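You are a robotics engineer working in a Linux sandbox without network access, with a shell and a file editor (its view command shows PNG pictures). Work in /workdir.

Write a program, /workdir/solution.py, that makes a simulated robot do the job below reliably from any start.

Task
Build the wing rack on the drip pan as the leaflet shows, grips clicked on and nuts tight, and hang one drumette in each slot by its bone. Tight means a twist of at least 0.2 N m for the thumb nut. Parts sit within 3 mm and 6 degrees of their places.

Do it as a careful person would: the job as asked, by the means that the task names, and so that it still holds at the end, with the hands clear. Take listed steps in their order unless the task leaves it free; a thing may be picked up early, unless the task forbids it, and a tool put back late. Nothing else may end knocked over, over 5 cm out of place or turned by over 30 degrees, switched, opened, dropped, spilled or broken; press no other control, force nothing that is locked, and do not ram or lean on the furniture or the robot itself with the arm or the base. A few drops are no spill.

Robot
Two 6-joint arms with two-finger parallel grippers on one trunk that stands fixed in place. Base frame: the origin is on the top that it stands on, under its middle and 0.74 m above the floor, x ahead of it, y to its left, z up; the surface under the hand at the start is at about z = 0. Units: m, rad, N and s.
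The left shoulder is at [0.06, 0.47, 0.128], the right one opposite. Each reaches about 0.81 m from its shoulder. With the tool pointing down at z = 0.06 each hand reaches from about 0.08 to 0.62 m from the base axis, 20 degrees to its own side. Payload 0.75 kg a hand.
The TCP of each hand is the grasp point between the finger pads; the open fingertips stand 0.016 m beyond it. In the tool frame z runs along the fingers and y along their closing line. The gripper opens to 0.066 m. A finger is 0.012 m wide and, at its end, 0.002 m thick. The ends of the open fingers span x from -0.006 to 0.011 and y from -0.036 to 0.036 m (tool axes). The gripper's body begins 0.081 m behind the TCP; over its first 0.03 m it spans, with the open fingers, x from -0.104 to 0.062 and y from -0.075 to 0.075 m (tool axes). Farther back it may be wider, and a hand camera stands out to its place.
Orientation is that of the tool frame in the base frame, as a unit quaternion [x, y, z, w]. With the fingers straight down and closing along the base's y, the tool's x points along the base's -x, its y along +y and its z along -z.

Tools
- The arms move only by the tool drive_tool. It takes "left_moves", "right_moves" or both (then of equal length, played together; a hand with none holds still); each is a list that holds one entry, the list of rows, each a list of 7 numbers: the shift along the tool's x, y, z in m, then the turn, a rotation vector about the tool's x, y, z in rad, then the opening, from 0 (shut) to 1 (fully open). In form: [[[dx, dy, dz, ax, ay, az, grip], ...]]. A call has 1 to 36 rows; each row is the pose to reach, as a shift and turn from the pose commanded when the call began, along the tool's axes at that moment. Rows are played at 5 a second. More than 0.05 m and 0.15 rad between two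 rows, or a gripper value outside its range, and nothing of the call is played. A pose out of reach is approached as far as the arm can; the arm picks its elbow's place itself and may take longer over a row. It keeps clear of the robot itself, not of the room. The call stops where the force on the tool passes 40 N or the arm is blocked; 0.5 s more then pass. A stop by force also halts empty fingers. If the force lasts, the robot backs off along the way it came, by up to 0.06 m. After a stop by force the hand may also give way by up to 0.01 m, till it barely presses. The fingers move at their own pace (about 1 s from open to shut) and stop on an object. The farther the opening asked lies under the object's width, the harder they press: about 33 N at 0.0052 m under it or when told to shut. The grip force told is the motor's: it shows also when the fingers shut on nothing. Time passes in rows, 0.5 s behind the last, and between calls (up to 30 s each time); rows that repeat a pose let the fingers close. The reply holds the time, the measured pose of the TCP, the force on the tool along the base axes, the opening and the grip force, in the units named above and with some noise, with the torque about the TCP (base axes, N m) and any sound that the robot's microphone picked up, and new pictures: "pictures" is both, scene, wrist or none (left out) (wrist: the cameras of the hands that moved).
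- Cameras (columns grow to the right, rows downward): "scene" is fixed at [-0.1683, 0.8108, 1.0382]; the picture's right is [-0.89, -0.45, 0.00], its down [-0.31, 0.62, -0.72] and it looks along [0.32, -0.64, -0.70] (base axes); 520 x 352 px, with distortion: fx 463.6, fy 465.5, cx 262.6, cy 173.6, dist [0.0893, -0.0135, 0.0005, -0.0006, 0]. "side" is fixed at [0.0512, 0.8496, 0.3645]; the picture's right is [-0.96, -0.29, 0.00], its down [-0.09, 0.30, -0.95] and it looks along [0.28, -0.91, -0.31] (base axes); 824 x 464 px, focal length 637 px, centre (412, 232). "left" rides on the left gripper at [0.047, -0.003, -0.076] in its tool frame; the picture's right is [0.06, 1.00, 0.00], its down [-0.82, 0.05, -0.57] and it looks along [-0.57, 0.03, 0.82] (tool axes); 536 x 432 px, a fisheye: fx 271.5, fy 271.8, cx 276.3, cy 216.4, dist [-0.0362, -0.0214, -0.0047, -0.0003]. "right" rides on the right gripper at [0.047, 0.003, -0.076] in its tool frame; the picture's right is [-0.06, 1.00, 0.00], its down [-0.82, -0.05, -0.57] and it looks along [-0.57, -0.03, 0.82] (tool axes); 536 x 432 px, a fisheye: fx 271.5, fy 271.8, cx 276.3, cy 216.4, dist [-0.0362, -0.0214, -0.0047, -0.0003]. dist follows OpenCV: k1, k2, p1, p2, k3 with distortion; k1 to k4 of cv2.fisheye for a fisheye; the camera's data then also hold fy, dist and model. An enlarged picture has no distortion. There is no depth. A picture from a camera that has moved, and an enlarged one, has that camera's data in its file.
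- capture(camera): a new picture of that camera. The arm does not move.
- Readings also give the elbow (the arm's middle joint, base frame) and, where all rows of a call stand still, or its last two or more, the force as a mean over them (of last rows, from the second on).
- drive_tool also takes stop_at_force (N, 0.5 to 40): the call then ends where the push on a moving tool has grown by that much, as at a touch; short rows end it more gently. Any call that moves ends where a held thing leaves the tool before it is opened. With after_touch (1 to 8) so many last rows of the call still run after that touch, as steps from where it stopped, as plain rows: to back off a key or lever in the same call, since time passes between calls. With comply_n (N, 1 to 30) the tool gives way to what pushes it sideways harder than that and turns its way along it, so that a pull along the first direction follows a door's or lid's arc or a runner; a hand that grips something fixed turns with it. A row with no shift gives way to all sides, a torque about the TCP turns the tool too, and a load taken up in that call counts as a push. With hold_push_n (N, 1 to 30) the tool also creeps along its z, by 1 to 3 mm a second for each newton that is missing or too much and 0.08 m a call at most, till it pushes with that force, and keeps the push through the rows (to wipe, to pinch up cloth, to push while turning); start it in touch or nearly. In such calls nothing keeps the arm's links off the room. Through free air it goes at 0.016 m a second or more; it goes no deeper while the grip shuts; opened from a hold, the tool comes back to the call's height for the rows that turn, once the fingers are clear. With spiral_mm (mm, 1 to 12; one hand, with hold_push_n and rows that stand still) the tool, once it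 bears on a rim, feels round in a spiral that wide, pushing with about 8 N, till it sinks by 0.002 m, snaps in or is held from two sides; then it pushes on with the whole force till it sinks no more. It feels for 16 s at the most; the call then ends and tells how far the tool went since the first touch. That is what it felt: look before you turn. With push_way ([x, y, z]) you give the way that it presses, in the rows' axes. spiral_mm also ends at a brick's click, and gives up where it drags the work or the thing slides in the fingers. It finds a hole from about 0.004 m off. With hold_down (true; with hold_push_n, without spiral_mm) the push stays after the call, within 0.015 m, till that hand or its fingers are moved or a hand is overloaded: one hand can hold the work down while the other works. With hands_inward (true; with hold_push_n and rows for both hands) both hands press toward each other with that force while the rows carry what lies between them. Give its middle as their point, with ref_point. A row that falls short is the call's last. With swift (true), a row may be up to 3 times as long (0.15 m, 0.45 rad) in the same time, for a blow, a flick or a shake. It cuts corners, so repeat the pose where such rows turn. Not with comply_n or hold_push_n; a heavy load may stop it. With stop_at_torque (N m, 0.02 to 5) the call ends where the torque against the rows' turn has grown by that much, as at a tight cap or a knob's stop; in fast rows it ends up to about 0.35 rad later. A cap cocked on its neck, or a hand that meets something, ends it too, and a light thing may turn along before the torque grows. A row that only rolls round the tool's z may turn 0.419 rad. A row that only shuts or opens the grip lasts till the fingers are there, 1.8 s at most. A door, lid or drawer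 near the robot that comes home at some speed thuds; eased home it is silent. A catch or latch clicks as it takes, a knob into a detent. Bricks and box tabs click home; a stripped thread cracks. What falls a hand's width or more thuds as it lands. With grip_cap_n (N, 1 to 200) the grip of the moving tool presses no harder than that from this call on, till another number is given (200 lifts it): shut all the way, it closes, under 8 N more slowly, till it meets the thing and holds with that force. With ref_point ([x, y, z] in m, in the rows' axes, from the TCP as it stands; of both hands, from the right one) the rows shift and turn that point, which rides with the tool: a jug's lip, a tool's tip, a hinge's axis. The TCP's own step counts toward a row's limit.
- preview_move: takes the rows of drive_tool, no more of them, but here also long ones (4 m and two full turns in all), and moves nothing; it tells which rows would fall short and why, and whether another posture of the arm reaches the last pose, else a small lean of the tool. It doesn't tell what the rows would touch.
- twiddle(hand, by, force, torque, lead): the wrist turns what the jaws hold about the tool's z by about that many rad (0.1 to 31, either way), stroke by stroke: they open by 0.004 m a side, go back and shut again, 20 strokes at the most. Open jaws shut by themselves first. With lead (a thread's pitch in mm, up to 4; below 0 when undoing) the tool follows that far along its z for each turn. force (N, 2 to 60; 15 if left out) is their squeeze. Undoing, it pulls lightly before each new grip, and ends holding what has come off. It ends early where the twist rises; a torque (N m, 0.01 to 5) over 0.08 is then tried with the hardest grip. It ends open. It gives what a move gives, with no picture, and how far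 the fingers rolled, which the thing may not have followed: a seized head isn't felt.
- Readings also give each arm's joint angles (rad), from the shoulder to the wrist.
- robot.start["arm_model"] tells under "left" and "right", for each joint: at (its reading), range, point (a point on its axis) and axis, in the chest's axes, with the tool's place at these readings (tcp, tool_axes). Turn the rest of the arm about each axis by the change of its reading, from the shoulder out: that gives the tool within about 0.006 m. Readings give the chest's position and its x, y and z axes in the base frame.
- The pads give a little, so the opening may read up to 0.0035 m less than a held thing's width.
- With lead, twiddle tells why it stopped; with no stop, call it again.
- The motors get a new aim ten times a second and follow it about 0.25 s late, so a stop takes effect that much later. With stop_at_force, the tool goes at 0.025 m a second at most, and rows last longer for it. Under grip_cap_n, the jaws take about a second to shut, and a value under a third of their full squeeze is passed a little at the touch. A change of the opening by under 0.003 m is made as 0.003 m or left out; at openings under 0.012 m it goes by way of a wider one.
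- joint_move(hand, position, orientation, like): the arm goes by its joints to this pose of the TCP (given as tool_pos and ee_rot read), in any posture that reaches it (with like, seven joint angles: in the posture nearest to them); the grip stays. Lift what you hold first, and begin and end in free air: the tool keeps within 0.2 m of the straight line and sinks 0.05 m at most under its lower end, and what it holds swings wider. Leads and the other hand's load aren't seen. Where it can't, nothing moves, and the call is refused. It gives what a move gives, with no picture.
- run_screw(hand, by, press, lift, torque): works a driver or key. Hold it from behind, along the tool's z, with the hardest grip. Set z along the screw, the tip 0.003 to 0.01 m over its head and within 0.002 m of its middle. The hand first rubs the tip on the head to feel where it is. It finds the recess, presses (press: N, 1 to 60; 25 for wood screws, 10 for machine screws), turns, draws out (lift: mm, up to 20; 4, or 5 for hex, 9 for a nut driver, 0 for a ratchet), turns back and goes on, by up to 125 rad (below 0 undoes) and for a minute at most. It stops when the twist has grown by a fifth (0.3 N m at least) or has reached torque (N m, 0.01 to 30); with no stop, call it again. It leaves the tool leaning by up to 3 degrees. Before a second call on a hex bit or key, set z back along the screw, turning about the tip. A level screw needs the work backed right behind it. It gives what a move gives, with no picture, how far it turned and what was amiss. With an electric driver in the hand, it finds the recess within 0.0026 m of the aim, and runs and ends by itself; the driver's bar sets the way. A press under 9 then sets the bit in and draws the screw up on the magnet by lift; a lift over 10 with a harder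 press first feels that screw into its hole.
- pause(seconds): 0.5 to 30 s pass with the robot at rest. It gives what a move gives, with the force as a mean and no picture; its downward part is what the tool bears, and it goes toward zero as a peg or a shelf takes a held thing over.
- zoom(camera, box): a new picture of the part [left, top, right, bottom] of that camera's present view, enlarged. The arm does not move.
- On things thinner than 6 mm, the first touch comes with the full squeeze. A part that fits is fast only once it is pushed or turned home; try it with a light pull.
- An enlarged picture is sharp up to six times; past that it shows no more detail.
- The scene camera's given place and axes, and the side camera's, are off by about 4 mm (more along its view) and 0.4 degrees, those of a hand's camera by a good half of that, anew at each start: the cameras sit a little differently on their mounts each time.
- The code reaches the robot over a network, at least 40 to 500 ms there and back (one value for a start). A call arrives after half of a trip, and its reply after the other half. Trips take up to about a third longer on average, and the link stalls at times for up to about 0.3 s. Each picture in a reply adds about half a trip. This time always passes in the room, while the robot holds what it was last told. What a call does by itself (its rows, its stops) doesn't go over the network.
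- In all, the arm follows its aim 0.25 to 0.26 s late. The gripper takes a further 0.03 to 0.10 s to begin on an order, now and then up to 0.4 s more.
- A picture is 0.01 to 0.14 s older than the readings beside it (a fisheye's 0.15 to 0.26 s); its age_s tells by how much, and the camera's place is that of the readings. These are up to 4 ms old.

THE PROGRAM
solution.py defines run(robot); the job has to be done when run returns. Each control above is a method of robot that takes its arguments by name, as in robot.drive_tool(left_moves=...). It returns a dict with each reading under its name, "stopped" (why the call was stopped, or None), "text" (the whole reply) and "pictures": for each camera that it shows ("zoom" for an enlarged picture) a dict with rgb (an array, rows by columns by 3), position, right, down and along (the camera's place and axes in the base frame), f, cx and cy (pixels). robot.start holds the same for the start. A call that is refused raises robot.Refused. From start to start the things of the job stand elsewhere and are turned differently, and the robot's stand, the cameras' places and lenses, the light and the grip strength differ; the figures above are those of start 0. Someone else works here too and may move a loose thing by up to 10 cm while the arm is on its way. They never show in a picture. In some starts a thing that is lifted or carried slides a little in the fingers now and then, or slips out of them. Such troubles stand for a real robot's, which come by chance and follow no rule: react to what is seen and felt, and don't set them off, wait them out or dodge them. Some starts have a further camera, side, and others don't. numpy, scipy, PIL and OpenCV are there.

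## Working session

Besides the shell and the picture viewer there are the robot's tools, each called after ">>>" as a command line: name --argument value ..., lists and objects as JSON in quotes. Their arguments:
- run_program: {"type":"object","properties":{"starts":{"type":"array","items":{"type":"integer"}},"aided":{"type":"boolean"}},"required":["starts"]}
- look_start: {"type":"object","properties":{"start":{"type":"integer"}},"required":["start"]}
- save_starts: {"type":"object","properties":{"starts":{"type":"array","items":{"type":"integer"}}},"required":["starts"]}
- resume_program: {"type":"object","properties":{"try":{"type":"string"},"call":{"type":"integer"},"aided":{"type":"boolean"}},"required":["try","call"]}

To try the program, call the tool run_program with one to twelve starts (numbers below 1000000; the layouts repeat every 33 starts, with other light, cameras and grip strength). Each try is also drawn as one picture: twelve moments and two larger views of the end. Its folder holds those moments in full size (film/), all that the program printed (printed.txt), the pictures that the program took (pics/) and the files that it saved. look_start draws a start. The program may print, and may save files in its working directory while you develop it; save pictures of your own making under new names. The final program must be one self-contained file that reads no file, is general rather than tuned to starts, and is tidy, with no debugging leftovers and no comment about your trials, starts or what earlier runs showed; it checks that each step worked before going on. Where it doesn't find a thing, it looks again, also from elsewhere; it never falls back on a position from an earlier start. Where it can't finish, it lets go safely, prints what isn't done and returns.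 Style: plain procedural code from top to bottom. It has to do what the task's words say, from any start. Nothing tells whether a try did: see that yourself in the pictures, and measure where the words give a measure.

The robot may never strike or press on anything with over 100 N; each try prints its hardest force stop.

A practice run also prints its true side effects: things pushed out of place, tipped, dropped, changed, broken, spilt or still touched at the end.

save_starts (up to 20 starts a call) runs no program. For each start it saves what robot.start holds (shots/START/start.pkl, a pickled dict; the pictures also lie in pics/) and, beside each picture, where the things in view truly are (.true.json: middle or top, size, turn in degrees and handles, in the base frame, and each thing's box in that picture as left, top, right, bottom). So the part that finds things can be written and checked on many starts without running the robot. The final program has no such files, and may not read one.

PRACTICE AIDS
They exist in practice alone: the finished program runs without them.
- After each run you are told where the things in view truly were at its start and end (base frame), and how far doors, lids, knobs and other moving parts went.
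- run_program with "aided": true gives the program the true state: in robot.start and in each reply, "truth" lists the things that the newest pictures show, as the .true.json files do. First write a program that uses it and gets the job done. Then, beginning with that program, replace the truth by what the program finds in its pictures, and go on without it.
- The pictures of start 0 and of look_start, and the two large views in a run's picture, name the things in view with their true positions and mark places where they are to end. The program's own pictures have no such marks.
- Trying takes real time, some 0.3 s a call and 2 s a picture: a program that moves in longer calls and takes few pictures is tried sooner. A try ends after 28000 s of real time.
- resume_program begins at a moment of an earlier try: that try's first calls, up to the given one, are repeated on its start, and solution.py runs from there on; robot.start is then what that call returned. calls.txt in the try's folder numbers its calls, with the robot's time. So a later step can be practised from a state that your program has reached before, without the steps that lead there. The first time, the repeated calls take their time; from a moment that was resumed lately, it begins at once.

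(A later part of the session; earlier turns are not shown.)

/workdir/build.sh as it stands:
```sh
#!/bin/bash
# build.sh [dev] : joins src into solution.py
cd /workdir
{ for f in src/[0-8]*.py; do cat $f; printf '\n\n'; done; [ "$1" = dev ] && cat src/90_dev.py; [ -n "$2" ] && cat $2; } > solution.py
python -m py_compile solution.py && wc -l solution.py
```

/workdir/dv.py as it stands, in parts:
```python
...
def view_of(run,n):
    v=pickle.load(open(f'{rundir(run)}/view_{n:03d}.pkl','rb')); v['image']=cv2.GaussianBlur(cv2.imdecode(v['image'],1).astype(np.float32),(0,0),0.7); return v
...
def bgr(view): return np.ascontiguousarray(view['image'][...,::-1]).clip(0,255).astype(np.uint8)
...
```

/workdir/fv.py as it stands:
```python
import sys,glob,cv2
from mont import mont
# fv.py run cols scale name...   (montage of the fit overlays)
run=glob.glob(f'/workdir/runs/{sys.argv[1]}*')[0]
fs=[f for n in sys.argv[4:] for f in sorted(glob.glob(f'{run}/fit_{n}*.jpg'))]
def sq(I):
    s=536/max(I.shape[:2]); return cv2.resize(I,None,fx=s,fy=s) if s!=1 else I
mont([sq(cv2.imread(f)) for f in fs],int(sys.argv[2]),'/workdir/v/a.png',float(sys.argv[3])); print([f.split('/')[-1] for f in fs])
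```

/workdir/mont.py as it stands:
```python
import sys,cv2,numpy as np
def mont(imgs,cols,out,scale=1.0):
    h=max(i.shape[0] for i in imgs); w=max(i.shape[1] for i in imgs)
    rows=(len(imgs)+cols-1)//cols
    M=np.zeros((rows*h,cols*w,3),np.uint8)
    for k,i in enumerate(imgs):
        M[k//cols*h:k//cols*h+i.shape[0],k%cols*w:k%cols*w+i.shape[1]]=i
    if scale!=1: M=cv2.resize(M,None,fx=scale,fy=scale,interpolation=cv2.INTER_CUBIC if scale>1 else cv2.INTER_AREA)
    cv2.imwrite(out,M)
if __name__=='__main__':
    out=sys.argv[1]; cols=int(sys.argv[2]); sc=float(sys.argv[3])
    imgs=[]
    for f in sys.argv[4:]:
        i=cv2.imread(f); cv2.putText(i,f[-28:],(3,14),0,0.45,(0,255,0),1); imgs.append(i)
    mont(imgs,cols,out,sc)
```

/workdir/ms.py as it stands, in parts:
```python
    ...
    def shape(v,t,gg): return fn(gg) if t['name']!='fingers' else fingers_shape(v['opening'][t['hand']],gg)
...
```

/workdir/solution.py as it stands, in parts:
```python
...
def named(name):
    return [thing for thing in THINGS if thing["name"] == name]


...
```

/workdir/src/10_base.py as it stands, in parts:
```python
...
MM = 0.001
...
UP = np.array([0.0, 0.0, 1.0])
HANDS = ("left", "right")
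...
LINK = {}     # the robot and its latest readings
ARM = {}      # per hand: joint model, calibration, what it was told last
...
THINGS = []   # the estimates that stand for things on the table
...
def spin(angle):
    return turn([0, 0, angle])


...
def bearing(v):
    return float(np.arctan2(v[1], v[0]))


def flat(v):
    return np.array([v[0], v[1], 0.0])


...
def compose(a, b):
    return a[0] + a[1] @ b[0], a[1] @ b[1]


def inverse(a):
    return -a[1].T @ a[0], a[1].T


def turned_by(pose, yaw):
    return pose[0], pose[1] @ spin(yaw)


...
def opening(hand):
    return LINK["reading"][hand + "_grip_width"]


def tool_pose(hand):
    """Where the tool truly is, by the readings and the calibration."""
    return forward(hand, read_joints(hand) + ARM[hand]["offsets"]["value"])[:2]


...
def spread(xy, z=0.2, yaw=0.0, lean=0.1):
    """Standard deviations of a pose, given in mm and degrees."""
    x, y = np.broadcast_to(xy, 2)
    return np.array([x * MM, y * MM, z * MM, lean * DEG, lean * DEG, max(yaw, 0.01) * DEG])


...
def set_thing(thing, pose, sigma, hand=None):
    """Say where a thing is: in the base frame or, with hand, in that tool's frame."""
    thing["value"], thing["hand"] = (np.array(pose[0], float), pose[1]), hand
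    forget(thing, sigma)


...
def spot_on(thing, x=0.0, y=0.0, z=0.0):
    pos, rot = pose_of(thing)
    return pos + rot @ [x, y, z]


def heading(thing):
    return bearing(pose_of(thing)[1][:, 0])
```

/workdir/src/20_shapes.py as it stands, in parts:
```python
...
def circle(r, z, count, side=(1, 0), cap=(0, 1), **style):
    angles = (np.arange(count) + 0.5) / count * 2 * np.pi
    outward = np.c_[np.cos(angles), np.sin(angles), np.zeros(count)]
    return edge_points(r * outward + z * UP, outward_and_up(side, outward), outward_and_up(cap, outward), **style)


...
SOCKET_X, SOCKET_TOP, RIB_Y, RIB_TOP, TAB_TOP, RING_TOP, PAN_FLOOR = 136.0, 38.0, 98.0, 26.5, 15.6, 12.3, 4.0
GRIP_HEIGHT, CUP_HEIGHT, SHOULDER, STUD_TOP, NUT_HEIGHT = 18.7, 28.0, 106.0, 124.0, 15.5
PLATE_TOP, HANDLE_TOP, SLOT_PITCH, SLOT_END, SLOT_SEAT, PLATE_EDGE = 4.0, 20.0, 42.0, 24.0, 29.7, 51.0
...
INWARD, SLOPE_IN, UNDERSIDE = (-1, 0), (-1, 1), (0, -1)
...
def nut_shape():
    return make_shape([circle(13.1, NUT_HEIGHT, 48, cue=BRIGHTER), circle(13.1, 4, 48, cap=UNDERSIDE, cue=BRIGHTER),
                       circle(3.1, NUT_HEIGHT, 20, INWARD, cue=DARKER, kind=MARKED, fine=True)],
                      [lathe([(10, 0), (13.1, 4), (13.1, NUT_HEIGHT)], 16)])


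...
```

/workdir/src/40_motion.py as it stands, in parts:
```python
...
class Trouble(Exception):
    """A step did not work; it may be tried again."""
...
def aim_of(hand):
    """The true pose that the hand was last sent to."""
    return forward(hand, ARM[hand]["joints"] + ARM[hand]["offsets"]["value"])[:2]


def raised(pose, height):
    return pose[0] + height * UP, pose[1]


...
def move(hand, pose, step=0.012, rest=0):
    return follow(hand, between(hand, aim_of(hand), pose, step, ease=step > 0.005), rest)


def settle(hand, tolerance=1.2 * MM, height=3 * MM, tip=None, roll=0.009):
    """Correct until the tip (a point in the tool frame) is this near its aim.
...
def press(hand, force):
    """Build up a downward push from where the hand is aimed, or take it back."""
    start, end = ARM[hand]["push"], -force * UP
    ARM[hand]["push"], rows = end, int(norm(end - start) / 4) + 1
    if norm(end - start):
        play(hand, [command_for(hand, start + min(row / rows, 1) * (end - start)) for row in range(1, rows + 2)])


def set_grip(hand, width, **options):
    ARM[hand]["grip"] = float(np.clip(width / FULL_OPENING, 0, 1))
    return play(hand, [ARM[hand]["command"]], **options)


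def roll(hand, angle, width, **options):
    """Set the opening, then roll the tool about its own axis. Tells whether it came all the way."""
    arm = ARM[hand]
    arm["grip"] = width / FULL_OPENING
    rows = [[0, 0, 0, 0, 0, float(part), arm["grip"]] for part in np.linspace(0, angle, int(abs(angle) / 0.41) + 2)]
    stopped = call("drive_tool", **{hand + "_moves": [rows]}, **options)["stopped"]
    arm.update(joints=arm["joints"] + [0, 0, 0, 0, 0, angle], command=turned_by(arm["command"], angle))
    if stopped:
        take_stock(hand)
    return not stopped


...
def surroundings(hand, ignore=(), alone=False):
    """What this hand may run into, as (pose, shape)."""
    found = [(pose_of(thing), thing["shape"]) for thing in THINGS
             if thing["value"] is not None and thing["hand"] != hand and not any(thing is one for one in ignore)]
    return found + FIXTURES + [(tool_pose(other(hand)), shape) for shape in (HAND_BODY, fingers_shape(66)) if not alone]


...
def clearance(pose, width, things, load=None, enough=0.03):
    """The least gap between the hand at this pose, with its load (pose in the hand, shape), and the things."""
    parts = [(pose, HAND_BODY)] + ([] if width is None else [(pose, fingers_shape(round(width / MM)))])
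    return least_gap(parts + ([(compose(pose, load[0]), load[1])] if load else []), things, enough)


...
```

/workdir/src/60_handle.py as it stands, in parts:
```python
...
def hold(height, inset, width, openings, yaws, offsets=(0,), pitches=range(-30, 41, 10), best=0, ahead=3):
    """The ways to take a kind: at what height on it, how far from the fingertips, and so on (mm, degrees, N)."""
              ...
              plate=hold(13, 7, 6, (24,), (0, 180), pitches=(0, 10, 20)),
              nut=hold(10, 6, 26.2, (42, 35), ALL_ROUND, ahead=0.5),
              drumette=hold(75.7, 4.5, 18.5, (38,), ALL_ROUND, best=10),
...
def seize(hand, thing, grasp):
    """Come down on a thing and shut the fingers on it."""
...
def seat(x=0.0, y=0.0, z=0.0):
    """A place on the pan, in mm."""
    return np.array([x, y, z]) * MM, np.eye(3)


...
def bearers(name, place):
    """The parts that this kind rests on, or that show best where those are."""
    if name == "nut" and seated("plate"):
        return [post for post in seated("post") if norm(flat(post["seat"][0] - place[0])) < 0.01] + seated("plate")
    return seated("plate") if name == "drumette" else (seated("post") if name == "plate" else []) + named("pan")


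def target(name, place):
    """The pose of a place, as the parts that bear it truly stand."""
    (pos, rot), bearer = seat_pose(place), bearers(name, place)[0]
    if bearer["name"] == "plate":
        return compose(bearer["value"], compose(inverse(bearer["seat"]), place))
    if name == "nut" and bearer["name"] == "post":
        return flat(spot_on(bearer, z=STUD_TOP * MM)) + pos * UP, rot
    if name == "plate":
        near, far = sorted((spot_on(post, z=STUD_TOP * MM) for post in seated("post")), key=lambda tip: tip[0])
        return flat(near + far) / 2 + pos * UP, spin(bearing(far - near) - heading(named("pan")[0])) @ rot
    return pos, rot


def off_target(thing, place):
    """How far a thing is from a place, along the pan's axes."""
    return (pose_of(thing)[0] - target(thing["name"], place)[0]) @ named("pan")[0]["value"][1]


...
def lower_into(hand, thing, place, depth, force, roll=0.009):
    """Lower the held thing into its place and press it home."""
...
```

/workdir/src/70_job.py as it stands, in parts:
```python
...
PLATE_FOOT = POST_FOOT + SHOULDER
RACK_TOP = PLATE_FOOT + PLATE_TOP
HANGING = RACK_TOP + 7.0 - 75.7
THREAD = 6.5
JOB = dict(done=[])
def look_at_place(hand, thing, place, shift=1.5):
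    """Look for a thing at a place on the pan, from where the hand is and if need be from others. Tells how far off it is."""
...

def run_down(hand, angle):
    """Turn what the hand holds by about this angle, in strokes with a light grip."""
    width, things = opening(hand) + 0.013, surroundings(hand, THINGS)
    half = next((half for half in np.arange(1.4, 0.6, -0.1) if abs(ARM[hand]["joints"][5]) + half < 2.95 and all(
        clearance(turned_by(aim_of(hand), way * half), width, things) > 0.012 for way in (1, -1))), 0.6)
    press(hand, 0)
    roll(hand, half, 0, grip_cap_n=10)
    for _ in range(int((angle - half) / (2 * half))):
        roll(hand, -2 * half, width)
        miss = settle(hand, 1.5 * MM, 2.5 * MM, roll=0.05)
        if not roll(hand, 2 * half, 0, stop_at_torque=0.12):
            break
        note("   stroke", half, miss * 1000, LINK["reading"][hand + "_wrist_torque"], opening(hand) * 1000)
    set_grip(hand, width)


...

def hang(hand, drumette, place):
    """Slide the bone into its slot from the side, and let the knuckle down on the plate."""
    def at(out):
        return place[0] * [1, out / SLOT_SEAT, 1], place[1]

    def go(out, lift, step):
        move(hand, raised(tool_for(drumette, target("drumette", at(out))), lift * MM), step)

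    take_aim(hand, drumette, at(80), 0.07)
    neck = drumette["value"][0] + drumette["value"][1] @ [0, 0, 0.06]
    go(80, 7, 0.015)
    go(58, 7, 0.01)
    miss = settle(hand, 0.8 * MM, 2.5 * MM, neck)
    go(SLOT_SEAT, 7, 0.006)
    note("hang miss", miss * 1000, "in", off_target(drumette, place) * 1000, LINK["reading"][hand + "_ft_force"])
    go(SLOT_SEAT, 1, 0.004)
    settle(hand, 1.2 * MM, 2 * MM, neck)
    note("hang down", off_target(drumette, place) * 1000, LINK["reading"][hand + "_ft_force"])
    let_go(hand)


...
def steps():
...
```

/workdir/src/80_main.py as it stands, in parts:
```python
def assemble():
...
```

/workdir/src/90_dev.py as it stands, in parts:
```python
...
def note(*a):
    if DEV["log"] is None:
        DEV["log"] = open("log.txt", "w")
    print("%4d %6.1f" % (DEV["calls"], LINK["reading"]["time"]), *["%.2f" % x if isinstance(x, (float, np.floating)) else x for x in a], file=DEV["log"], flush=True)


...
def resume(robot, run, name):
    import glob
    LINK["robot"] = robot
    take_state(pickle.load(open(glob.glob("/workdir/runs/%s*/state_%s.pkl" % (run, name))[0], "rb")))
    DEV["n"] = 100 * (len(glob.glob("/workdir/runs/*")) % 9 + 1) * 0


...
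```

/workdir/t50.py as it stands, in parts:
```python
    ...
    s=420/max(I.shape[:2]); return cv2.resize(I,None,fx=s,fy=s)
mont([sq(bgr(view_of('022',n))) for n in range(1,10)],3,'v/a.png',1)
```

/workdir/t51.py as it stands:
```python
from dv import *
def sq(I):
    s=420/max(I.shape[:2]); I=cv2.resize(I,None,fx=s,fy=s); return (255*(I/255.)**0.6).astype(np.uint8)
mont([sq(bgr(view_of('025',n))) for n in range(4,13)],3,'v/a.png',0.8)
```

```bash
cd /workdir && cut -c1-220 runs/026_start0/log.txt | head -50; sed -i "s/'025',n)) for n in range(4,13)\],3/'026',n)) for n in range(1,11)],4/; s/,'v\/a.png',1)/,'v\/a.png',0.8)/" t51.py; python t51.py
```

```text
 460  793.1 step 0 q7 1.834 1.841 [118.  -49.3 134.2] [ 4.  6. 45.] [32. 20. 15.] [0.59, 0.37, 3.59] 24.80 33.40
 465  797.9 step 1 q7 1.873 1.880 [117.8 -49.1 134.3] [-3. -5. 41.] [23. 21. 20.] [0.92, 0.91, 4.33] 25.20 33.30
 469  802.5 step 2 q7 1.913 1.922 [117.7 -49.3 134.3] [ 7. -4. 38.] [27. 19. 19.] [0.43, -0.51, 1.54] 25.20 33.20
 473  807.1 step 3 q7 1.951 1.960 [117.5 -49.1 134.3] [16. -5. 42.] [33. 25. 17.] [0.01, -1.05, 0.68] 25.20 32.90
 478  811.9 step 4 q7 1.995 2.000 [117.3 -48.8 134.2] [-21.   5.  28.] [23. 19. 16.] [0.16, 1.7, 6.25] 25.20 32.70
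 482  816.5 step 5 q7 2.033 2.037 [117.3 -49.  134.2] [ 5. -7. 31.] [30. 25. 19.] [0.12, -0.24, 1.59] 25.20 32.80
 486  821.1 step 6 q7 2.072 2.077 [117.4 -49.1 134.2] [13.  0. 36.] [30. 21. 20.] [-0.01, -1.04, 0.64] 25.20 32.50
 491  826.0 step 7 q7 2.115 2.119 [117.  -48.8 134.2] [-13.   0.  32.] [21. 21. 20.] [0.1, 2.06, 6.11] 25.20 32.70
 495  830.6 step 8 q7 2.157 2.157 [117.  -49.1 134.2] [18. -3. 19.] [14. 14. 14.] [0.0, 0.07, 0.3] 24.80 33.00
 499  835.2 step 9 q7 2.196 2.196 [116.9 -49.1 134.3] [ 23. -12.  22.] [21. 18. 16.] [-0.12, 0.09, -0.01] 24.80 33.00
 504  840.0 step 10 q7 2.238 2.241 [116.7 -48.8 134.2] [-4.  5. 26.] [19. 18. 15.] [0.0, -0.35, 2.29] 24.40 32.70
 508  844.7 step 11 q7 2.279 2.279 [116.7 -48.3 134.2] [ 20. -10.  18.] [18. 18. 17.] [-0.19, -0.02, 1.25] 24.40 32.80
 512  849.3 step 12 q7 2.314 2.318 [116.7 -48.6 134.2] [ 9. -5. 35.] [27. 20. 19.] [-0.11, 0.52, 0.58] 24.40 33.60
 517  854.1 step 13 q7 2.356 2.361 [116.8 -48.7 134.2] [-1.  5. 36.] [26. 19. 15.] [0.38, 1.25, 2.0] 24.40 32.30
 521  858.7 step 14 q7 2.391 2.398 [116.7 -48.4 134.2] [-4. -6. 40.] [34. 22. 26.] [0.67, 2.05, 2.85] 24.40 33.40
 525  863.3 step 15 q7 2.428 2.435 [116.8 -48.7 134.2] [11. -8. 38.] [37. 24. 20.] [0.22, 0.51, 0.09] 24.40 33.20
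 530  868.1 step 16 q7 2.470 2.478 [116.6 -48.6 134.1] [-8. 11. 41.] [33. 22. 20.] [0.26, 1.51, 2.06] 24.40 33.30
 534  872.7 step 17 q7 2.505 2.512 [116.6 -48.3 134.2] [-5. -8. 39.] [40. 26. 22.] [0.62, 2.39, 2.26] 24.80 33.50
 538  877.3 step 18 q7 2.548 2.555 [116.6 -48.3 134.2] [11. -5. 42.] [35. 28. 21.] [-0.06, 0.14, -0.01] 24.80 32.90
 543  882.1 step 19 q7 2.590 2.595 [116.5 -48.  133.9] [-6. 12. 43.] [25. 22. 21.] [0.1, 2.72, 3.41] 24.80 33.20
 547  886.7 step 20 q7 2.637 2.637 [116.6 -47.8 134. ] [ 5. -1. 21.] [23. 24. 19.] [-0.03, 2.54, 2.72] 24.40 32.90
 551  891.3 step 21 q7 2.665 2.670 [116.7 -47.6 134. ] [ 0.  3. 40.] [29. 23. 25.] [0.16, 1.84, 1.45] 24.40 32.60
 556  896.1 step 22 q7 2.705 2.714 [117.  -47.2 134. ] [ 3.  4. 51.] [35. 26. 26.] [0.22, 1.54, 1.45] 24.40 33.20
 560  900.7 step 23 q7 2.745 2.749 [117.1 -47.1 134.1] [ 7. -3. 31.] [27. 25. 21.] [0.3, 3.9, 1.56] 24.10 32.80
 564  905.4 step 24 q7 2.794 2.798 [117.2 -46.8 134.1] [-3.  2. 29.] [27. 27. 22.] [0.38, 4.59, 3.07] 24.10 33.50
 569  910.1 step 25 q7 2.827 2.831 [117.3 -46.7 134.1] [ 1.  7. 36.] [31. 27. 23.] [0.6, 4.15, 1.42] 24.10 33.50
 573  914.7 step 26 q7 2.871 2.876 [117.3 -47.2 134.1] [18.  1. 40.] [29. 28. 27.] [0.1, 2.44, -0.1] 24.10 33.10
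 577  919.4 step 27 q7 2.911 2.915 [117.4 -46.8 134.1] [-11.  15.  36.] [26. 30. 24.] [1.0, 4.35, 2.48] 24.10 33.00
 582  924.2 step 28 q7 2.946 2.953 [117.3 -46.7 134.3] [-6.  9. 38.] [30. 20. 20.] [0.34, 3.09, 2.3] 23.70 32.30
 586  928.7 step 29 q7 2.983 2.991 [117.6 -46.5 134.2] [ 0. 11. 46.] [36. 31. 29.] [0.81, 4.22, 1.29] 23.70 32.60
 586  928.7 end real 296.98 cpu 1.45
 586  928.7 state end
```

View /workdir/v/a.png

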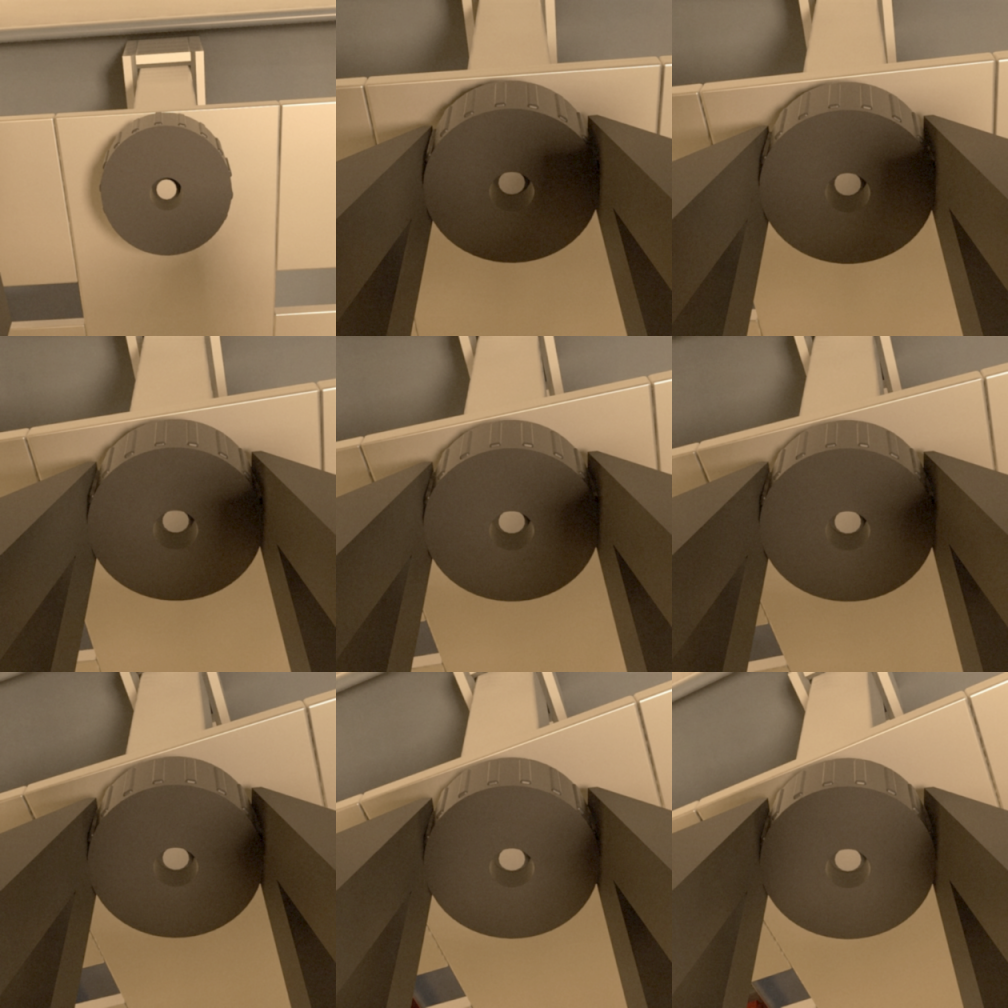

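```bash
cd /workdir && cat > t51.py <<'E'
from dv import *
def sq(I):
    h,w=I.shape[:2]; I=I[int(h*.15):int(h*.85),int(w*.15):int(w*.85)]
    s=400/max(I.shape[:2]); I=cv2.resize(I,None,fx=s,fy=s); return (255*(I/255.)**0.6).astype(np.uint8)
mont([sq(bgr(view_of('026',n))) for n in range(1,11)],4,'v/b.png',0.85)
E
python t51.py
```

```text
(no output)
```

View /workdir/v/b.png

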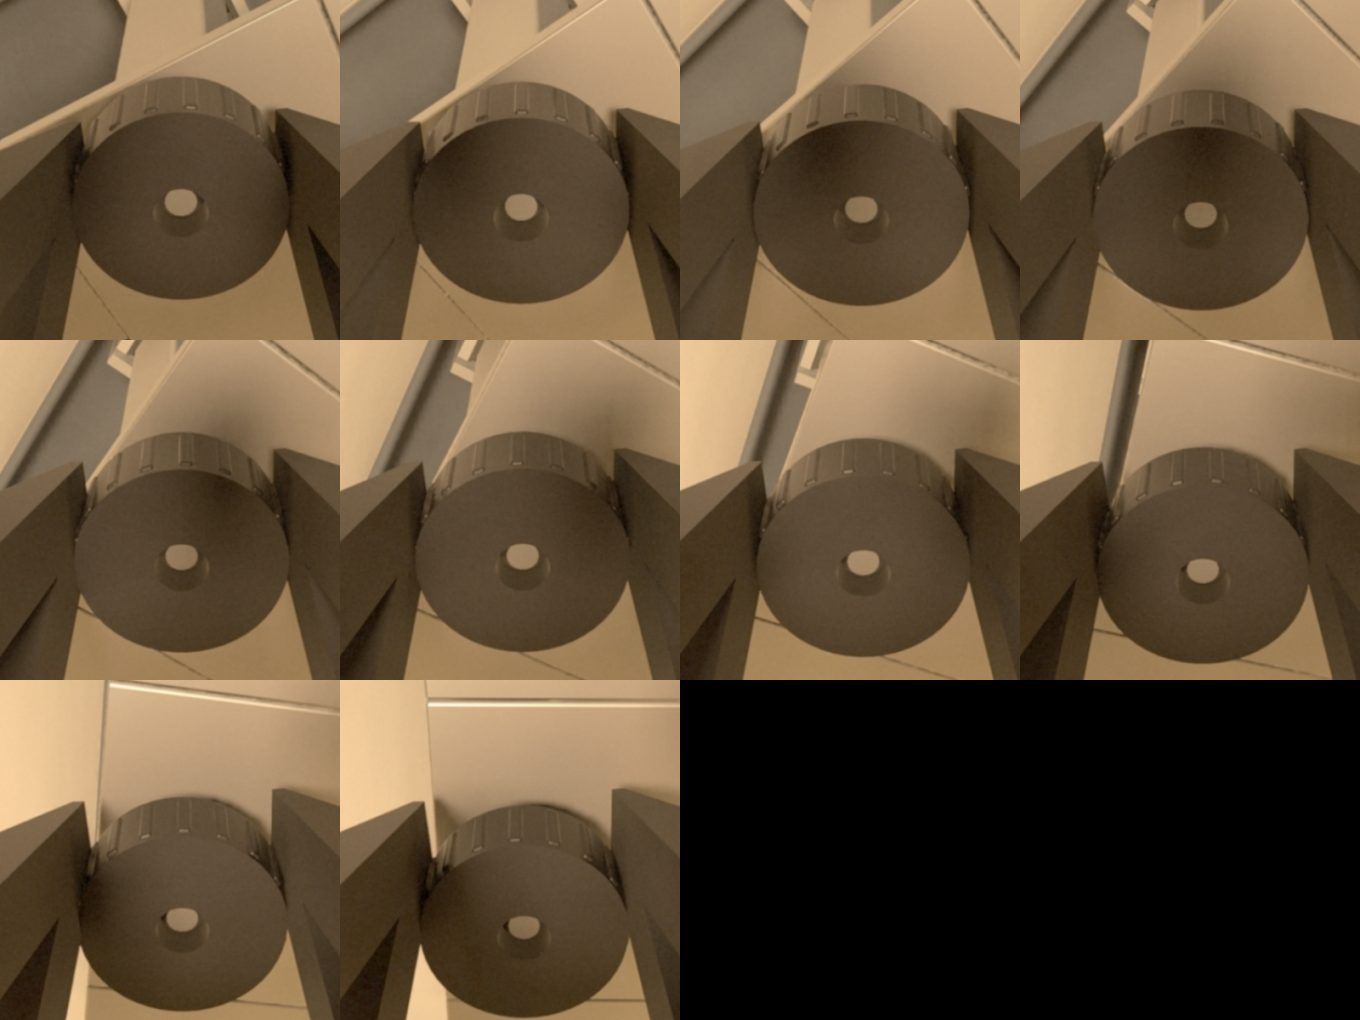

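```bash
cd /workdir && python - <<'E'
s=open('src/40_motion.py').read()
s=s.replace("def roll(hand, angle, width, **options):","def roll(hand, angle, width, step=0.41, **options):").replace("int(abs(angle) / 0.41) + 2","int(abs(angle) / step) + 2")
open('src/40_motion.py','w').write(s)
s=open('src/70_job.py').read()
a=s.index('def run_down'); b=s.index('def hang')
s=s[:a]+'''def twist_on(hand):
    return LINK["reading"][hand + "_wrist_torque"][2]


def run_down(hand, angle, step, force, idle):
    """Turn the held nut by about this angle, stroke by stroke. Tells whether it got snug; idle collects the twists before."""
    width, things = opening(hand) + 0.013, surroundings(hand, THINGS)
    half = next((half for half in np.arange(1.4, 0.6, -0.1) if abs(ARM[hand]["joints"][5]) + half < 2.95 and all(
        clearance(turned_by(aim_of(hand), way * half), width, things) > 0.012 for way in (1, -1))), 0.6)
    for stroke in range(int((angle + half) / (2 * half))):
        if stroke:
            roll(hand, -2 * half, width)
            miss = settle(hand, 1.5 * MM, 3 * MM, roll=0.05)
        if not roll(hand, 2 * half if stroke else half, 0, step, grip_cap_n=force, stop_at_torque=0.2):
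            return True
        idle.append(twist_on(hand))
        note("   stroke", half, (tool_pose(hand)[0] - aim_of(hand)[0]) * 1000, twist_on(hand), opening(hand) * 1000)
    return False


def tighten(hand, friction):
    """Twist on in small steps. Tells whether the nut has twice withstood well over the twist that is asked."""
    twists = [0]
    while len(twists) < 11 and sum(twist > 0.36 for twist in twists) < 2 and opening(hand) > 0.021:
        roll(hand, 0.09, 0, 0.04)
        twists.append(twist_on(hand) - friction)
    note("twists", np.array(twists) * 100, "friction", friction, opening(hand) * 1000)
    return sum(twist > 0.26 for twist in twists) >= 2


def screw_on(hand, nut, place):
    """Set the nut on its stud, run it down lightly, then with fresh grips turn it snug and tight."""
    def release():
        set_thing(nut, target("nut", place), spread(2, 2))
        set_grip(hand, 0.045)
        move(hand, raised(compose(nut["value"], nut["grasp"]["pose"]), 0.045))

    lower_into(hand, nut, raised(place, THREAD * MM), (STUD_TOP - SHOULDER - PLATE_TOP - THREAD) * MM, 3)
    press(hand, 0)
    idle = []
    snug = run_down(hand, 30, 0.41, 10, idle)
    for _ in range(8):
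        release()
        look_at_place(hand, nut, place, 5)
        seize(hand, nut, nut["grasp"])
        if not snug:
            snug = run_down(hand, 13, 0.12, 200, idle)
        elif tighten(hand, np.median(idle or [0.06])):
            return release()
        else:
            snug = False
    raise Trouble("the nut does not get tight")


'''+s[b:]
open('src/70_job.py','w').write(s)
E
cat > x.py <<'E'
def _run(robot):
    resume(robot, "021", "fit009_3")
    plate = named("plate")[0]
    plate["seat"] = turned_by(seat(0, 0, PLATE_FOOT), np.pi * (abs(heading(plate)) > 1.5)); JOB["done"].append("plate")
    assemble()
E
./build.sh dev x.py
```

```text
1958 solution.py
```

>>> resume_program --try "021_start0" --call 357

```text
start 0: the program ran to its end; ended at 1049 s after 267 calls; force stops 0; side effects: none; picture: runs/027_start0/film.png
truly, at the start (base frame, m): drip pan middle [0.373, -0.04, 0.019], turned -90.0 degrees; steam cup middle [0.094, -0.151, 0.014], turned -116.0 degrees; rack post middle [0.416, -0.235, 0.07], turned -93.0 degrees; rack post middle [0.504, -0.24, 0.07], turned -93.0 degrees; slotted rack plate middle [0.321, 0.145, 0.03], turned -90.0 degrees; glazed drumette middle [0.192, 0.358, 0.047], turned 104.0 degrees; glazed drumette middle [0.207, 0.298, 0.047], turned 171.0 degrees; glazed drumette middle [0.256, 0.374, 0.047], turned -122.0 degrees; glazed drumette middle [0.272, 0.314, 0.047], turned -55.0 degrees; glazed drumette middle [0.321, 0.391, 0.047], turned 12.0 degrees; glazed drumette middle [0.336, 0.331, 0.047], turned 79.0 degrees; glazed drumette middle [0.285, -0.425, 0.047], turned 144.0 degrees; glazed drumette middle [0.309, -0.482, 0.047], turned -149.0 degrees; glazed drumette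 middle [0.346, -0.4, 0.047], turned -82.0 degrees; glazed drumette middle [0.371, -0.456, 0.047], turned -15.0 degrees; glazed drumette middle [0.407, -0.373, 0.047], turned 52.0 degrees
truly, at the end (base frame, m): drip pan middle [0.26, -0.045, 0.019], turned -89.0 degrees; steam cup middle [0.26, -0.046, 0.018], turned -146.0 degrees; rack post middle [0.396, -0.042, 0.067], turned 0.0 degrees; rack post middle [0.123, -0.048, 0.066], turned 0.0 degrees; slotted rack plate middle [0.259, -0.044, 0.121], turned -89.0 degrees; glazed drumette middle [0.192, 0.358, 0.047], turned 104.0 degrees; glazed drumette middle [0.207, 0.298, 0.047], turned 171.0 degrees; glazed drumette middle [0.256, 0.374, 0.047], turned -122.0 degrees; glazed drumette middle [0.272, 0.314, 0.047], turned -55.0 degrees; glazed drumette middle [0.321, 0.391, 0.047], turned 12.0 degrees; glazed drumette middle [0.336, 0.331, 0.047], turned 79.0 degrees; glazed drumette middle [0.285, -0.425, 0.047], turned 144.0 degrees; glazed drumette middle [0.309, -0.482, 0.047], turned -149.0 degrees; glazed drumette middle [0.346, -0.4, 0.047], turned -82.0 degrees; glazed drumette middle [0.371, -0.456, 0.047], turned -15.0 degrees; glazed drumette middle [0.407, -0.373, 0.047], turned 52.0 degrees
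Traceback (most recent call last):
  File "solution.py", line 1820, in install
    return check_seated(hand, thing, goal)
  File "solution.py", line 1613, in check_seated
    raise Lost(thing)
<run_path>.Lost: a nut is not where it was

During handling of the above exception, another exception occurred:

Traceback (most recent call last):
  File "solution.py", line 1948, in run
    _run(robot)
    ~~~~^^^^^^^
  File "solution.py", line 1958, in _run
    assemble()
    ~~~~~~~~^^
  File "solution.py", line 1843, in assemble
    step(*details)
    ~~~~^^^^^^^^^^
  File "solution.py", line 1824, in install
    find_again(lost.thing)
    ~~~~~~~~~~^^^^^^^^^^^^
  File "solution.py", line 1289, in find_again
    raise Trouble(f"a {thing['name']} is not to be seen")
<run_path>.Trouble: a nut is not to be seen
```

```bash
cd /workdir && cut -c1-200 runs/027_start0/log.txt | grep -v "stroke\|either" | head -120
```

```text
 357  572.4 STEP nut 1
 357  572.4 plan nut right cost 0.55 {'pitch': 0, 'offset': 0, 'opening': 0.042} to [-136.    0.  114.] from [ 465.3 -186.2    8.8]
 360  580.3 fit 001_1 nut 0.51 d[-1.9  0.2  1.9] r[ 0.  -0.2  0. ] 
 365  587.2 take nut miss [ 0.6 -0.4  0.6] width 25.20 force 32.90 moved [-0.1 -0.1 -1. ]
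 366  588.7 state holding
 369  595.7 fit 003_2 nut 0.60 d[0.7 0.8 0.6] r[-0.2 -0.1 -0. ] post 0.57 d[-0.4  1.2 -0.5] r[ 0.2  0.  -0.1] plate 0.55 d[-0.2  1.2  0.9] r[-0.1 -0.  -0.1] 
 377  606.4 enter nut miss [ 0.1 -0.  -1.2] off [-0.7 -1.8  0.5] depth 7.50 turn [-0.5 -0.2 -0.1]
 379  608.3 home nut off [-0.7 -1.3  0.3] [0.1, 1.6, 9.8]
 422  690.5 fit 004_3 plate 0.55 d[-1.9  0.9  0.5] r[-0.2 -0.2 -0.2] 
 422  690.5 fit 005_4 nut 0.59 d[ 1.  -0.6  2.9] r[-0.5 -0.4  0. ] plate 0.53 d[-0.   0.   0.1] r[-0.1 -0.  -0.1] 
 422  690.5 seated nut [ 1.1 -0.8  2.9] lean [-0.5 -0.4  0.1]
 426  696.8 take nut miss [ 0.5 -0.2  0.7] width 24.80 force 32.70 moved [-0.8  0.1 -0.9]
 438  730.9   * drive_tool stopped in row 19 (right hand): the torque grew by the amount asked; the commanded pose is now the measured one stopped in row 19 (right hand): the torque grew by the amount
 444  736.6 fit 006_5 plate 0.57 d[ 0.6 -0.2  0.6] r[-0.1 -0.1 -0.1] 
 444  736.6 fit 007_6 nut 0.63 d[ 0.2 -1.1  1.5] r[-0.3 -0.5  0. ] plate 0.56 d[ 0.5 -0.  -0. ] r[-0.1 -0.1  0.1] 
 444  736.6 seated nut [-0.3 -0.8  1.5] lean [-0.3 -0.5 -0.1]
 448  742.5 take nut miss [ 0.2 -0.3  0.6] width 24.80 force 33.70 moved [-0.8 -0.2 -1.8]
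 452  748.2 twists [ 0.  23.5 31.5 38.5 45.5] friction 0.04 24.80
 457  752.7 fit 008_7 plate 0.56 d[-0.4 -0.5  0.4] r[-0.2 -0.2 -0.2] 
 457  752.7 fit 009_8 nut 0.62 d[ 0.3 -0.5  1.6] r[-0.1 -0.6  0. ] plate 0.55 d[-0.1  0.1  0.2] r[-0. -0. -0.] 
 457  752.7 seated nut [ 0.4 -0.7  1.6] lean [-0.1 -0.6  0. ]
 457  752.7 state nut_1
 457  752.7 STEP nut 2
 457  752.7 plan nut right cost 5.51 {'pitch': -10, 'offset': 0, 'opening': 0.042} to [-92.   0. 114.] from [ 623.3 -323.7    2. ]
 459  762.5 fit 010_9 nut 0.51 d[ 1.7 -0.   1.7] r[-0.1 -0.1 -0. ] 
 463  768.4 take nut miss [-0.5  0.4  0.3] width 24.80 force 32.80 moved [ 1.6  0.5 -0.5]
 464  769.8 state holding
 468  780.4 fit 012_10 nut 0.55 d[-3.6  0.9 -0.3] r[ 0.3 -0.4  0.1] plate 0.62 d[0.4 0.3 0.1] r[-0.2  0.  -0.1] 
 474  789.1 plan nut right cost 1.13 {'pitch': 0, 'offset': 0, 'opening': 0.042} to [136.   0. 114.] from [161.8 -46.8 115.2]
 476  793.2 fit 013_11 nut 0.52 d[1.2 0.7 0.6] r[ 0.1 -0.3 -0. ] 
 479  797.9 take nut miss [-0.2 -0.2 -1. ] width 25.20 force 32.60 moved [ 1.  -0.3 -0.1]
 480  799.3 state holding
 483  804.5 fit 015_12 nut 0.63 d[ 1.1  0.7 -0.2] r[ 0.  -0.3 -0. ] post 0.43 d[ 0.8  0.5 -0.3] r[-0.3  0.1  0. ] plate 0.63 d[1.1 0.2 0.5] r[ 0.1 -0.2  0. ] 
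 486  809.8    first [0.4 1.  7.4]
 487  811.1 enter nut miss [ 0.  -0.1  1.5] off [-0.4 -0.6  5.1] depth 7.50 turn [ 0.2 -0.1 -0.1]
 490  815.4    first [-0.6  1.   6.7]
 491  816.6 enter nut miss [ 0.2 -0.4 -0.9] off [-1.3  0.2  3.9] depth 7.50 turn [0.2 0.  0. ]
 493  818.5 home nut off [-1.1 -0.1  3.1] [2.1, 2.4, 0.9]
 498  822.6 fit 017_13 nut 0.63 d[-0.1 -0.  -0.1] r[-0.  -0.7 -0. ] post 0.45 d[-0.2  0.4 -0.1] r[-0.  -0.   0.1] plate 0.67 d[-0.   0.4  0.4] r[ 0.1 -0.2  0.3] 
 502  828.9 enter nut miss [-0.1 -0.1  1.3] off [-0.2  0.2  1.4] depth 7.50 turn [ 0.2 -0.1 -0.1]
 504  830.8 home nut off [-0.7 -0.4  1.4] [1.5, 1.6, -1.2]
 548  915.1 fit 018_14 plate 0.72 d[-0.1  0.3  0.2] r[ 0.  -0.3  0.3] 
 548  915.1 fit 019_15 nut 0.59 d[ 1.4 -0.2  3.5] r[-0.1  0.3 -0. ] plate 0.66 d[-0.   0.1 -0.3] r[-0.1 -0.2 -0. ] 
 548  915.1 seated nut [ 1.4 -0.3  3.6] lean [-0.1  0.4  0. ]
 554  923.1 take nut miss [-0.1  0.7  0.4] width 25.20 force 33.40 moved [-0.1 -1.  -0.3]
 561  952.2   * drive_tool stopped in row 20 (right hand): the torque grew by the amount asked; the commanded pose is now the measured one stopped in row 20 (right hand): the torque grew by the amount
 567  958.2 fit 020_16 plate 0.71 d[ 0.6  0.7 -0.2] r[ 0.  -0.2 -0.1] 
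 567  958.2 fit 021_17 nut 0.61 d[ 0.8 -0.4  2.7] r[ 0.2 -0.5  0. ] plate 0.69 d[ 0.   0.  -0.2] r[ 0.  -0.1  0. ] 
 567  958.2 seated nut [ 0.7 -0.5  2.7] lean [ 0.2 -0.5 -0. ]
 572  965.3 take nut miss [-0.3 -0.6  0.3] width 25.20 force 32.90 moved [ 0.4 -0.5 -0.3]
 577  972.5 twists [ 0. 24. 29. 30. 37. 41.] friction 0.06 25.20
 582  977.0 fit 022_18 plate 0.73 d[-1.   0.   0.4] r[-0.1 -0.3  0.2] 
 582  977.0 fit 023_19 nut 0.63 d[ 1.  -0.4  3. ] r[-0.2 -0.5  0. ] plate 0.71 d[ 0.2  0.1 -0.1] r[ 0. -0. -0.] 
 582  977.0 seated nut [ 0.8 -0.5  3.1] lean [-0.2 -0.5  0. ]
 582  977.0 LOST a nut is not where it was
 624 1048.8 fit 031_20 nut 0.29 d[0. 0. 0.] r[0. 0. 0.] REJECTED
 624 1048.8 fit 039_21 nut 0.30 d[0. 0. 0.] r[0. 0. 0.] REJECTED
 624 1048.8 Traceback (most recent call last):
  File "solution.py", line 1820, in install
    return check_seated(hand, thing, goal)
  File "solution.py", line 1613, in check_seated
    raise Lost(thing)
<run_path>.Lost: a nut is not where it was

During handling of the above exception, another exception occurred:

Traceback (most recent call last):
  File "solution.py", line 1948, in run
    _run(robot)
    ~~~~^^^^^^^
  File "solution.py", line 1958, in _run
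    assemble()
    ~~~~~~~~^^
  File "solution.py", line 1843, in assemble
    step(*details)
    ~~~~^^^^^^^^^^
  File "solution.py", line 1824, in install
    find_again(lost.thing)
    ~~~~~~~~~~^^^^^^^^^^^^
  File "solution.py", line 1289, in find_again
    raise Trouble(f"a {thing['name']} is not to be seen")
<run_path>.Trouble: a nut is not to be seen

 624 1048.8 end real 735.24 cpu 15.72
 624 1048.8 state end
```

```bash
cd /workdir && python fv.py 027 4 0.62 009_8 023_19 019_15 012_10; grep stroke runs/027_start0/log.txt | tail -14 | cut -c1-100
```

```text
['fit_009_8_008.jpg', 'fit_009_8_009.jpg', 'fit_023_19_022.jpg', 'fit_023_19_023.jpg', 'fit_019_15_018.jpg', 'fit_019_15_019.jpg', 'fit_012_10_011.jpg', 'fit_012_10_012.jpg']
 506  833.5    stroke 1.40 [-1.3 -0.1  1.5] 0.06 25.50
 509  840.2    stroke 1.40 [-2.8 -0.2 -6.7] 0.09 25.20
 515  850.1    stroke 1.40 [-0.9  0.3 -0.2] 0.06 25.50
 518  857.2    stroke 1.40 [-0.9  0.4  2.4] 0.05 25.90
 522  865.1    stroke 1.40 [-1.1  0.2  1.7] 0.04 25.20
 525  871.8    stroke 1.40 [-0.8  0.6  2.1] 0.08 25.50
 527  877.4    stroke 1.40 [-1.6  1.1  1.6] 0.06 25.90
 531  885.0    stroke 1.40 [-0.9  0.1 -1.8] 0.04 25.20
 534  891.9    stroke 1.40 [-2.1  0.2 -0.8] 0.06 25.50
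 539  900.8    stroke 1.40 [-1.9  0.3  0.2] 0.07 25.90
 543  908.5    stroke 1.40 [-0.9  0.2  3.1] 0.03 25.50
 555  926.4    stroke 1.40 [-1.3 -0.9 -0.4] 0.06 25.20
 557  934.7    stroke 1.40 [-1.4 -0.6 -0.1] 0.05 24.80
 559  943.0    stroke 1.40 [-1.  -2.   0.9] 0.06 24.80
```

View /workdir/v/a.png

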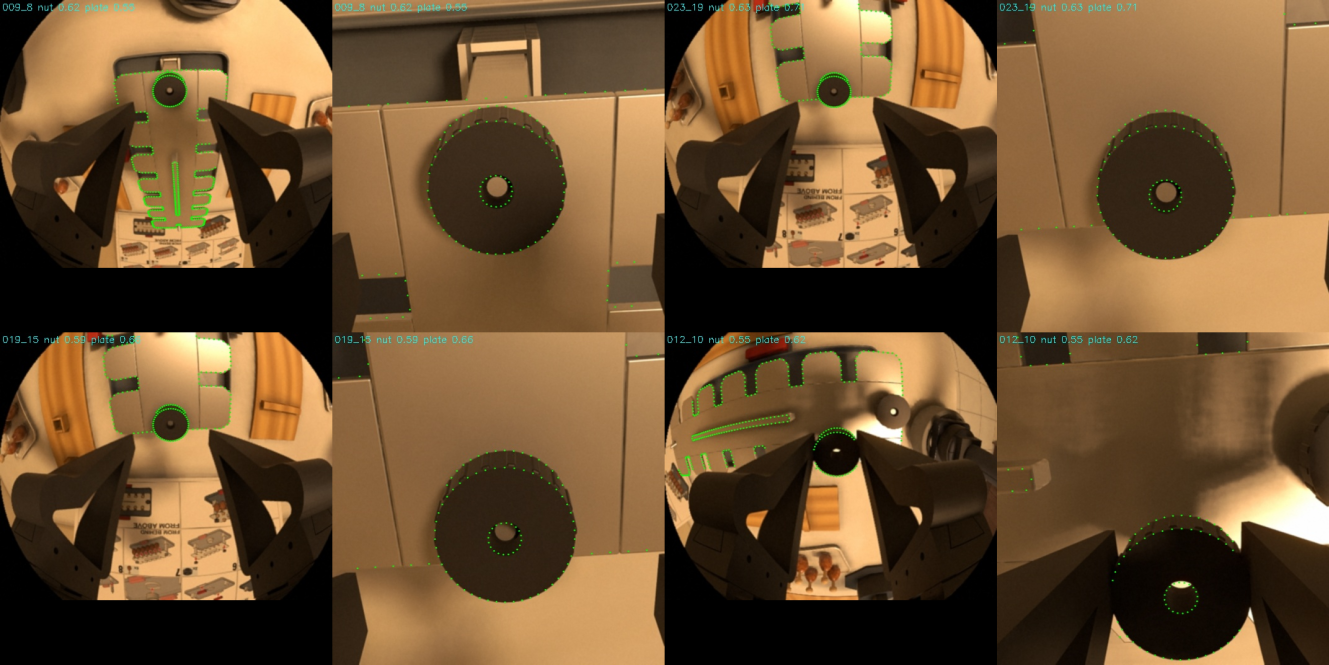

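```bash
cd /workdir && python - <<'E'
s=open('src/20_shapes.py').read()
s=s.replace("106.0, 124.0, 15.5","106.0, 124.0, 17.0").replace("circle(13.1, 4, 48, cap=UNDERSIDE","circle(13.1, 5.5, 48, cap=UNDERSIDE").replace("[(10, 0), (13.1, 4), (13.1, NUT_HEIGHT)]","[(10, 0), (13.1, 5.5), (13.1, NUT_HEIGHT)]")
open('src/20_shapes.py','w').write(s)
s=open('src/60_handle.py').read()
s=s.replace("nut=hold(10, 6, 26.2","nut=hold(11.5, 6, 26.2")
a=s.index('def target('); b=s.index('def off_target')
s=s[:a]+'''def target(name, place):
    """The pose of a place, as the parts that bear it truly stand."""
    parts = bearers(name, place)
    base = parts[-1]
    pos, rot = compose(base["value"], compose(inverse(base["seat"]), place) if base["seat"] else place)
    tips = sorted((spot_on(post, z=STUD_TOP * MM) for post in parts[:-1]), key=lambda tip: tip[0])
    if len(tips) == 2:
        rot = spin(bearing(tips[1] - tips[0]) - heading(base)) @ rot
    return (flat(np.mean(tips, axis=0)) + pos * UP if tips else pos), rot


'''+s[b:]
open('src/60_handle.py','w').write(s)
s=open('src/70_job.py').read()
s=s.replace("THREAD = 6.5","THREAD = 6.0")
s=s.replace('''    twists = [0]
    while''','''    twists = [0]
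    press(hand, 5)
    while''').replace('''    note("twists"''','''    press(hand, 0)
    note("twists"''')
open('src/70_job.py','w').write(s)
E
cat > x.py <<'E'
def _run(robot):
    resume(robot, "027", "fit023_19")
    nut = [n for n in named("nut") if not n["seat"]][0]
    nut["seat"] = seat(SOCKET_X, 0, RACK_TOP); JOB["done"].append("nut 2")
    JOB["done"] += [f"{h} drumette {k}" for h in HANDS for k in (3, 4, 5)] + ["right drumette 2"]
    assemble()
E
./build.sh dev x.py
```

```text
1959 solution.py
```

>>> resume_program --try "027_start0" --call 582

```text
start 0: the program ran to its end; ended at 1051 s after 49 calls; force stops 0; side effects: none; picture: runs/028_start0/film.png
truly, at the start (base frame, m): drip pan middle [0.373, -0.04, 0.019], turned -90.0 degrees; steam cup middle [0.094, -0.151, 0.014], turned -116.0 degrees; rack post middle [0.416, -0.235, 0.07], turned -93.0 degrees; rack post middle [0.504, -0.24, 0.07], turned -93.0 degrees; slotted rack plate middle [0.321, 0.145, 0.03], turned -90.0 degrees; glazed drumette middle [0.192, 0.358, 0.047], turned 104.0 degrees; glazed drumette middle [0.207, 0.298, 0.047], turned 171.0 degrees; glazed drumette middle [0.256, 0.374, 0.047], turned -122.0 degrees; glazed drumette middle [0.272, 0.314, 0.047], turned -55.0 degrees; glazed drumette middle [0.321, 0.391, 0.047], turned 12.0 degrees; glazed drumette middle [0.336, 0.331, 0.047], turned 79.0 degrees; glazed drumette middle [0.285, -0.425, 0.047], turned 144.0 degrees; glazed drumette middle [0.309, -0.482, 0.047], turned -149.0 degrees; glazed drumette middle [0.346, -0.4, 0.047], turned -82.0 degrees; glazed drumette middle [0.371, -0.456, 0.047], turned -15.0 degrees; glazed drumette middle [0.407, -0.373, 0.047], turned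 52.0 degrees
truly, at the end (base frame, m): drip pan middle [0.26, -0.045, 0.019], turned -89.0 degrees; steam cup middle [0.26, -0.046, 0.018], turned -146.0 degrees; rack post middle [0.396, -0.042, 0.066], turned 0.0 degrees; rack post middle [0.123, -0.048, 0.066], turned 0.0 degrees; slotted rack plate middle [0.259, -0.044, 0.121], turned -89.0 degrees; glazed drumette middle [0.192, 0.358, 0.047], turned 104.0 degrees; glazed drumette middle [0.207, 0.298, 0.047], turned 171.0 degrees; glazed drumette middle [0.256, 0.374, 0.047], turned -122.0 degrees; glazed drumette middle [0.272, 0.314, 0.047], turned -55.0 degrees; glazed drumette middle [0.321, 0.391, 0.047], turned 12.0 degrees; glazed drumette middle [0.336, 0.331, 0.047], turned 79.0 degrees; glazed drumette middle [0.285, -0.425, 0.047], turned 144.0 degrees; glazed drumette middle [0.309, -0.482, 0.047], turned -149.0 degrees; glazed drumette middle [0.346, -0.4, 0.047], turned -82.0 degrees; glazed drumette middle [0.371, -0.456, 0.047], turned -15.0 degrees; glazed drumette middle [0.407, -0.373, 0.047], turned 52.0 degrees
Traceback (most recent call last):
  File "solution.py", line 1948, in run
    _run(robot)
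    ~~~~^^^^^^^
  File "solution.py", line 1959, in _run
    assemble()
    ~~~~~~~~^^
  File "solution.py", line 1843, in assemble
    step(*details)
    ~~~~^^^^^^^^^^
  File "solution.py", line 1825, in install
    raise Trouble(f"a {name} could not be brought to its place")
<run_path>.Trouble: a drumette could not be brought to its place
```

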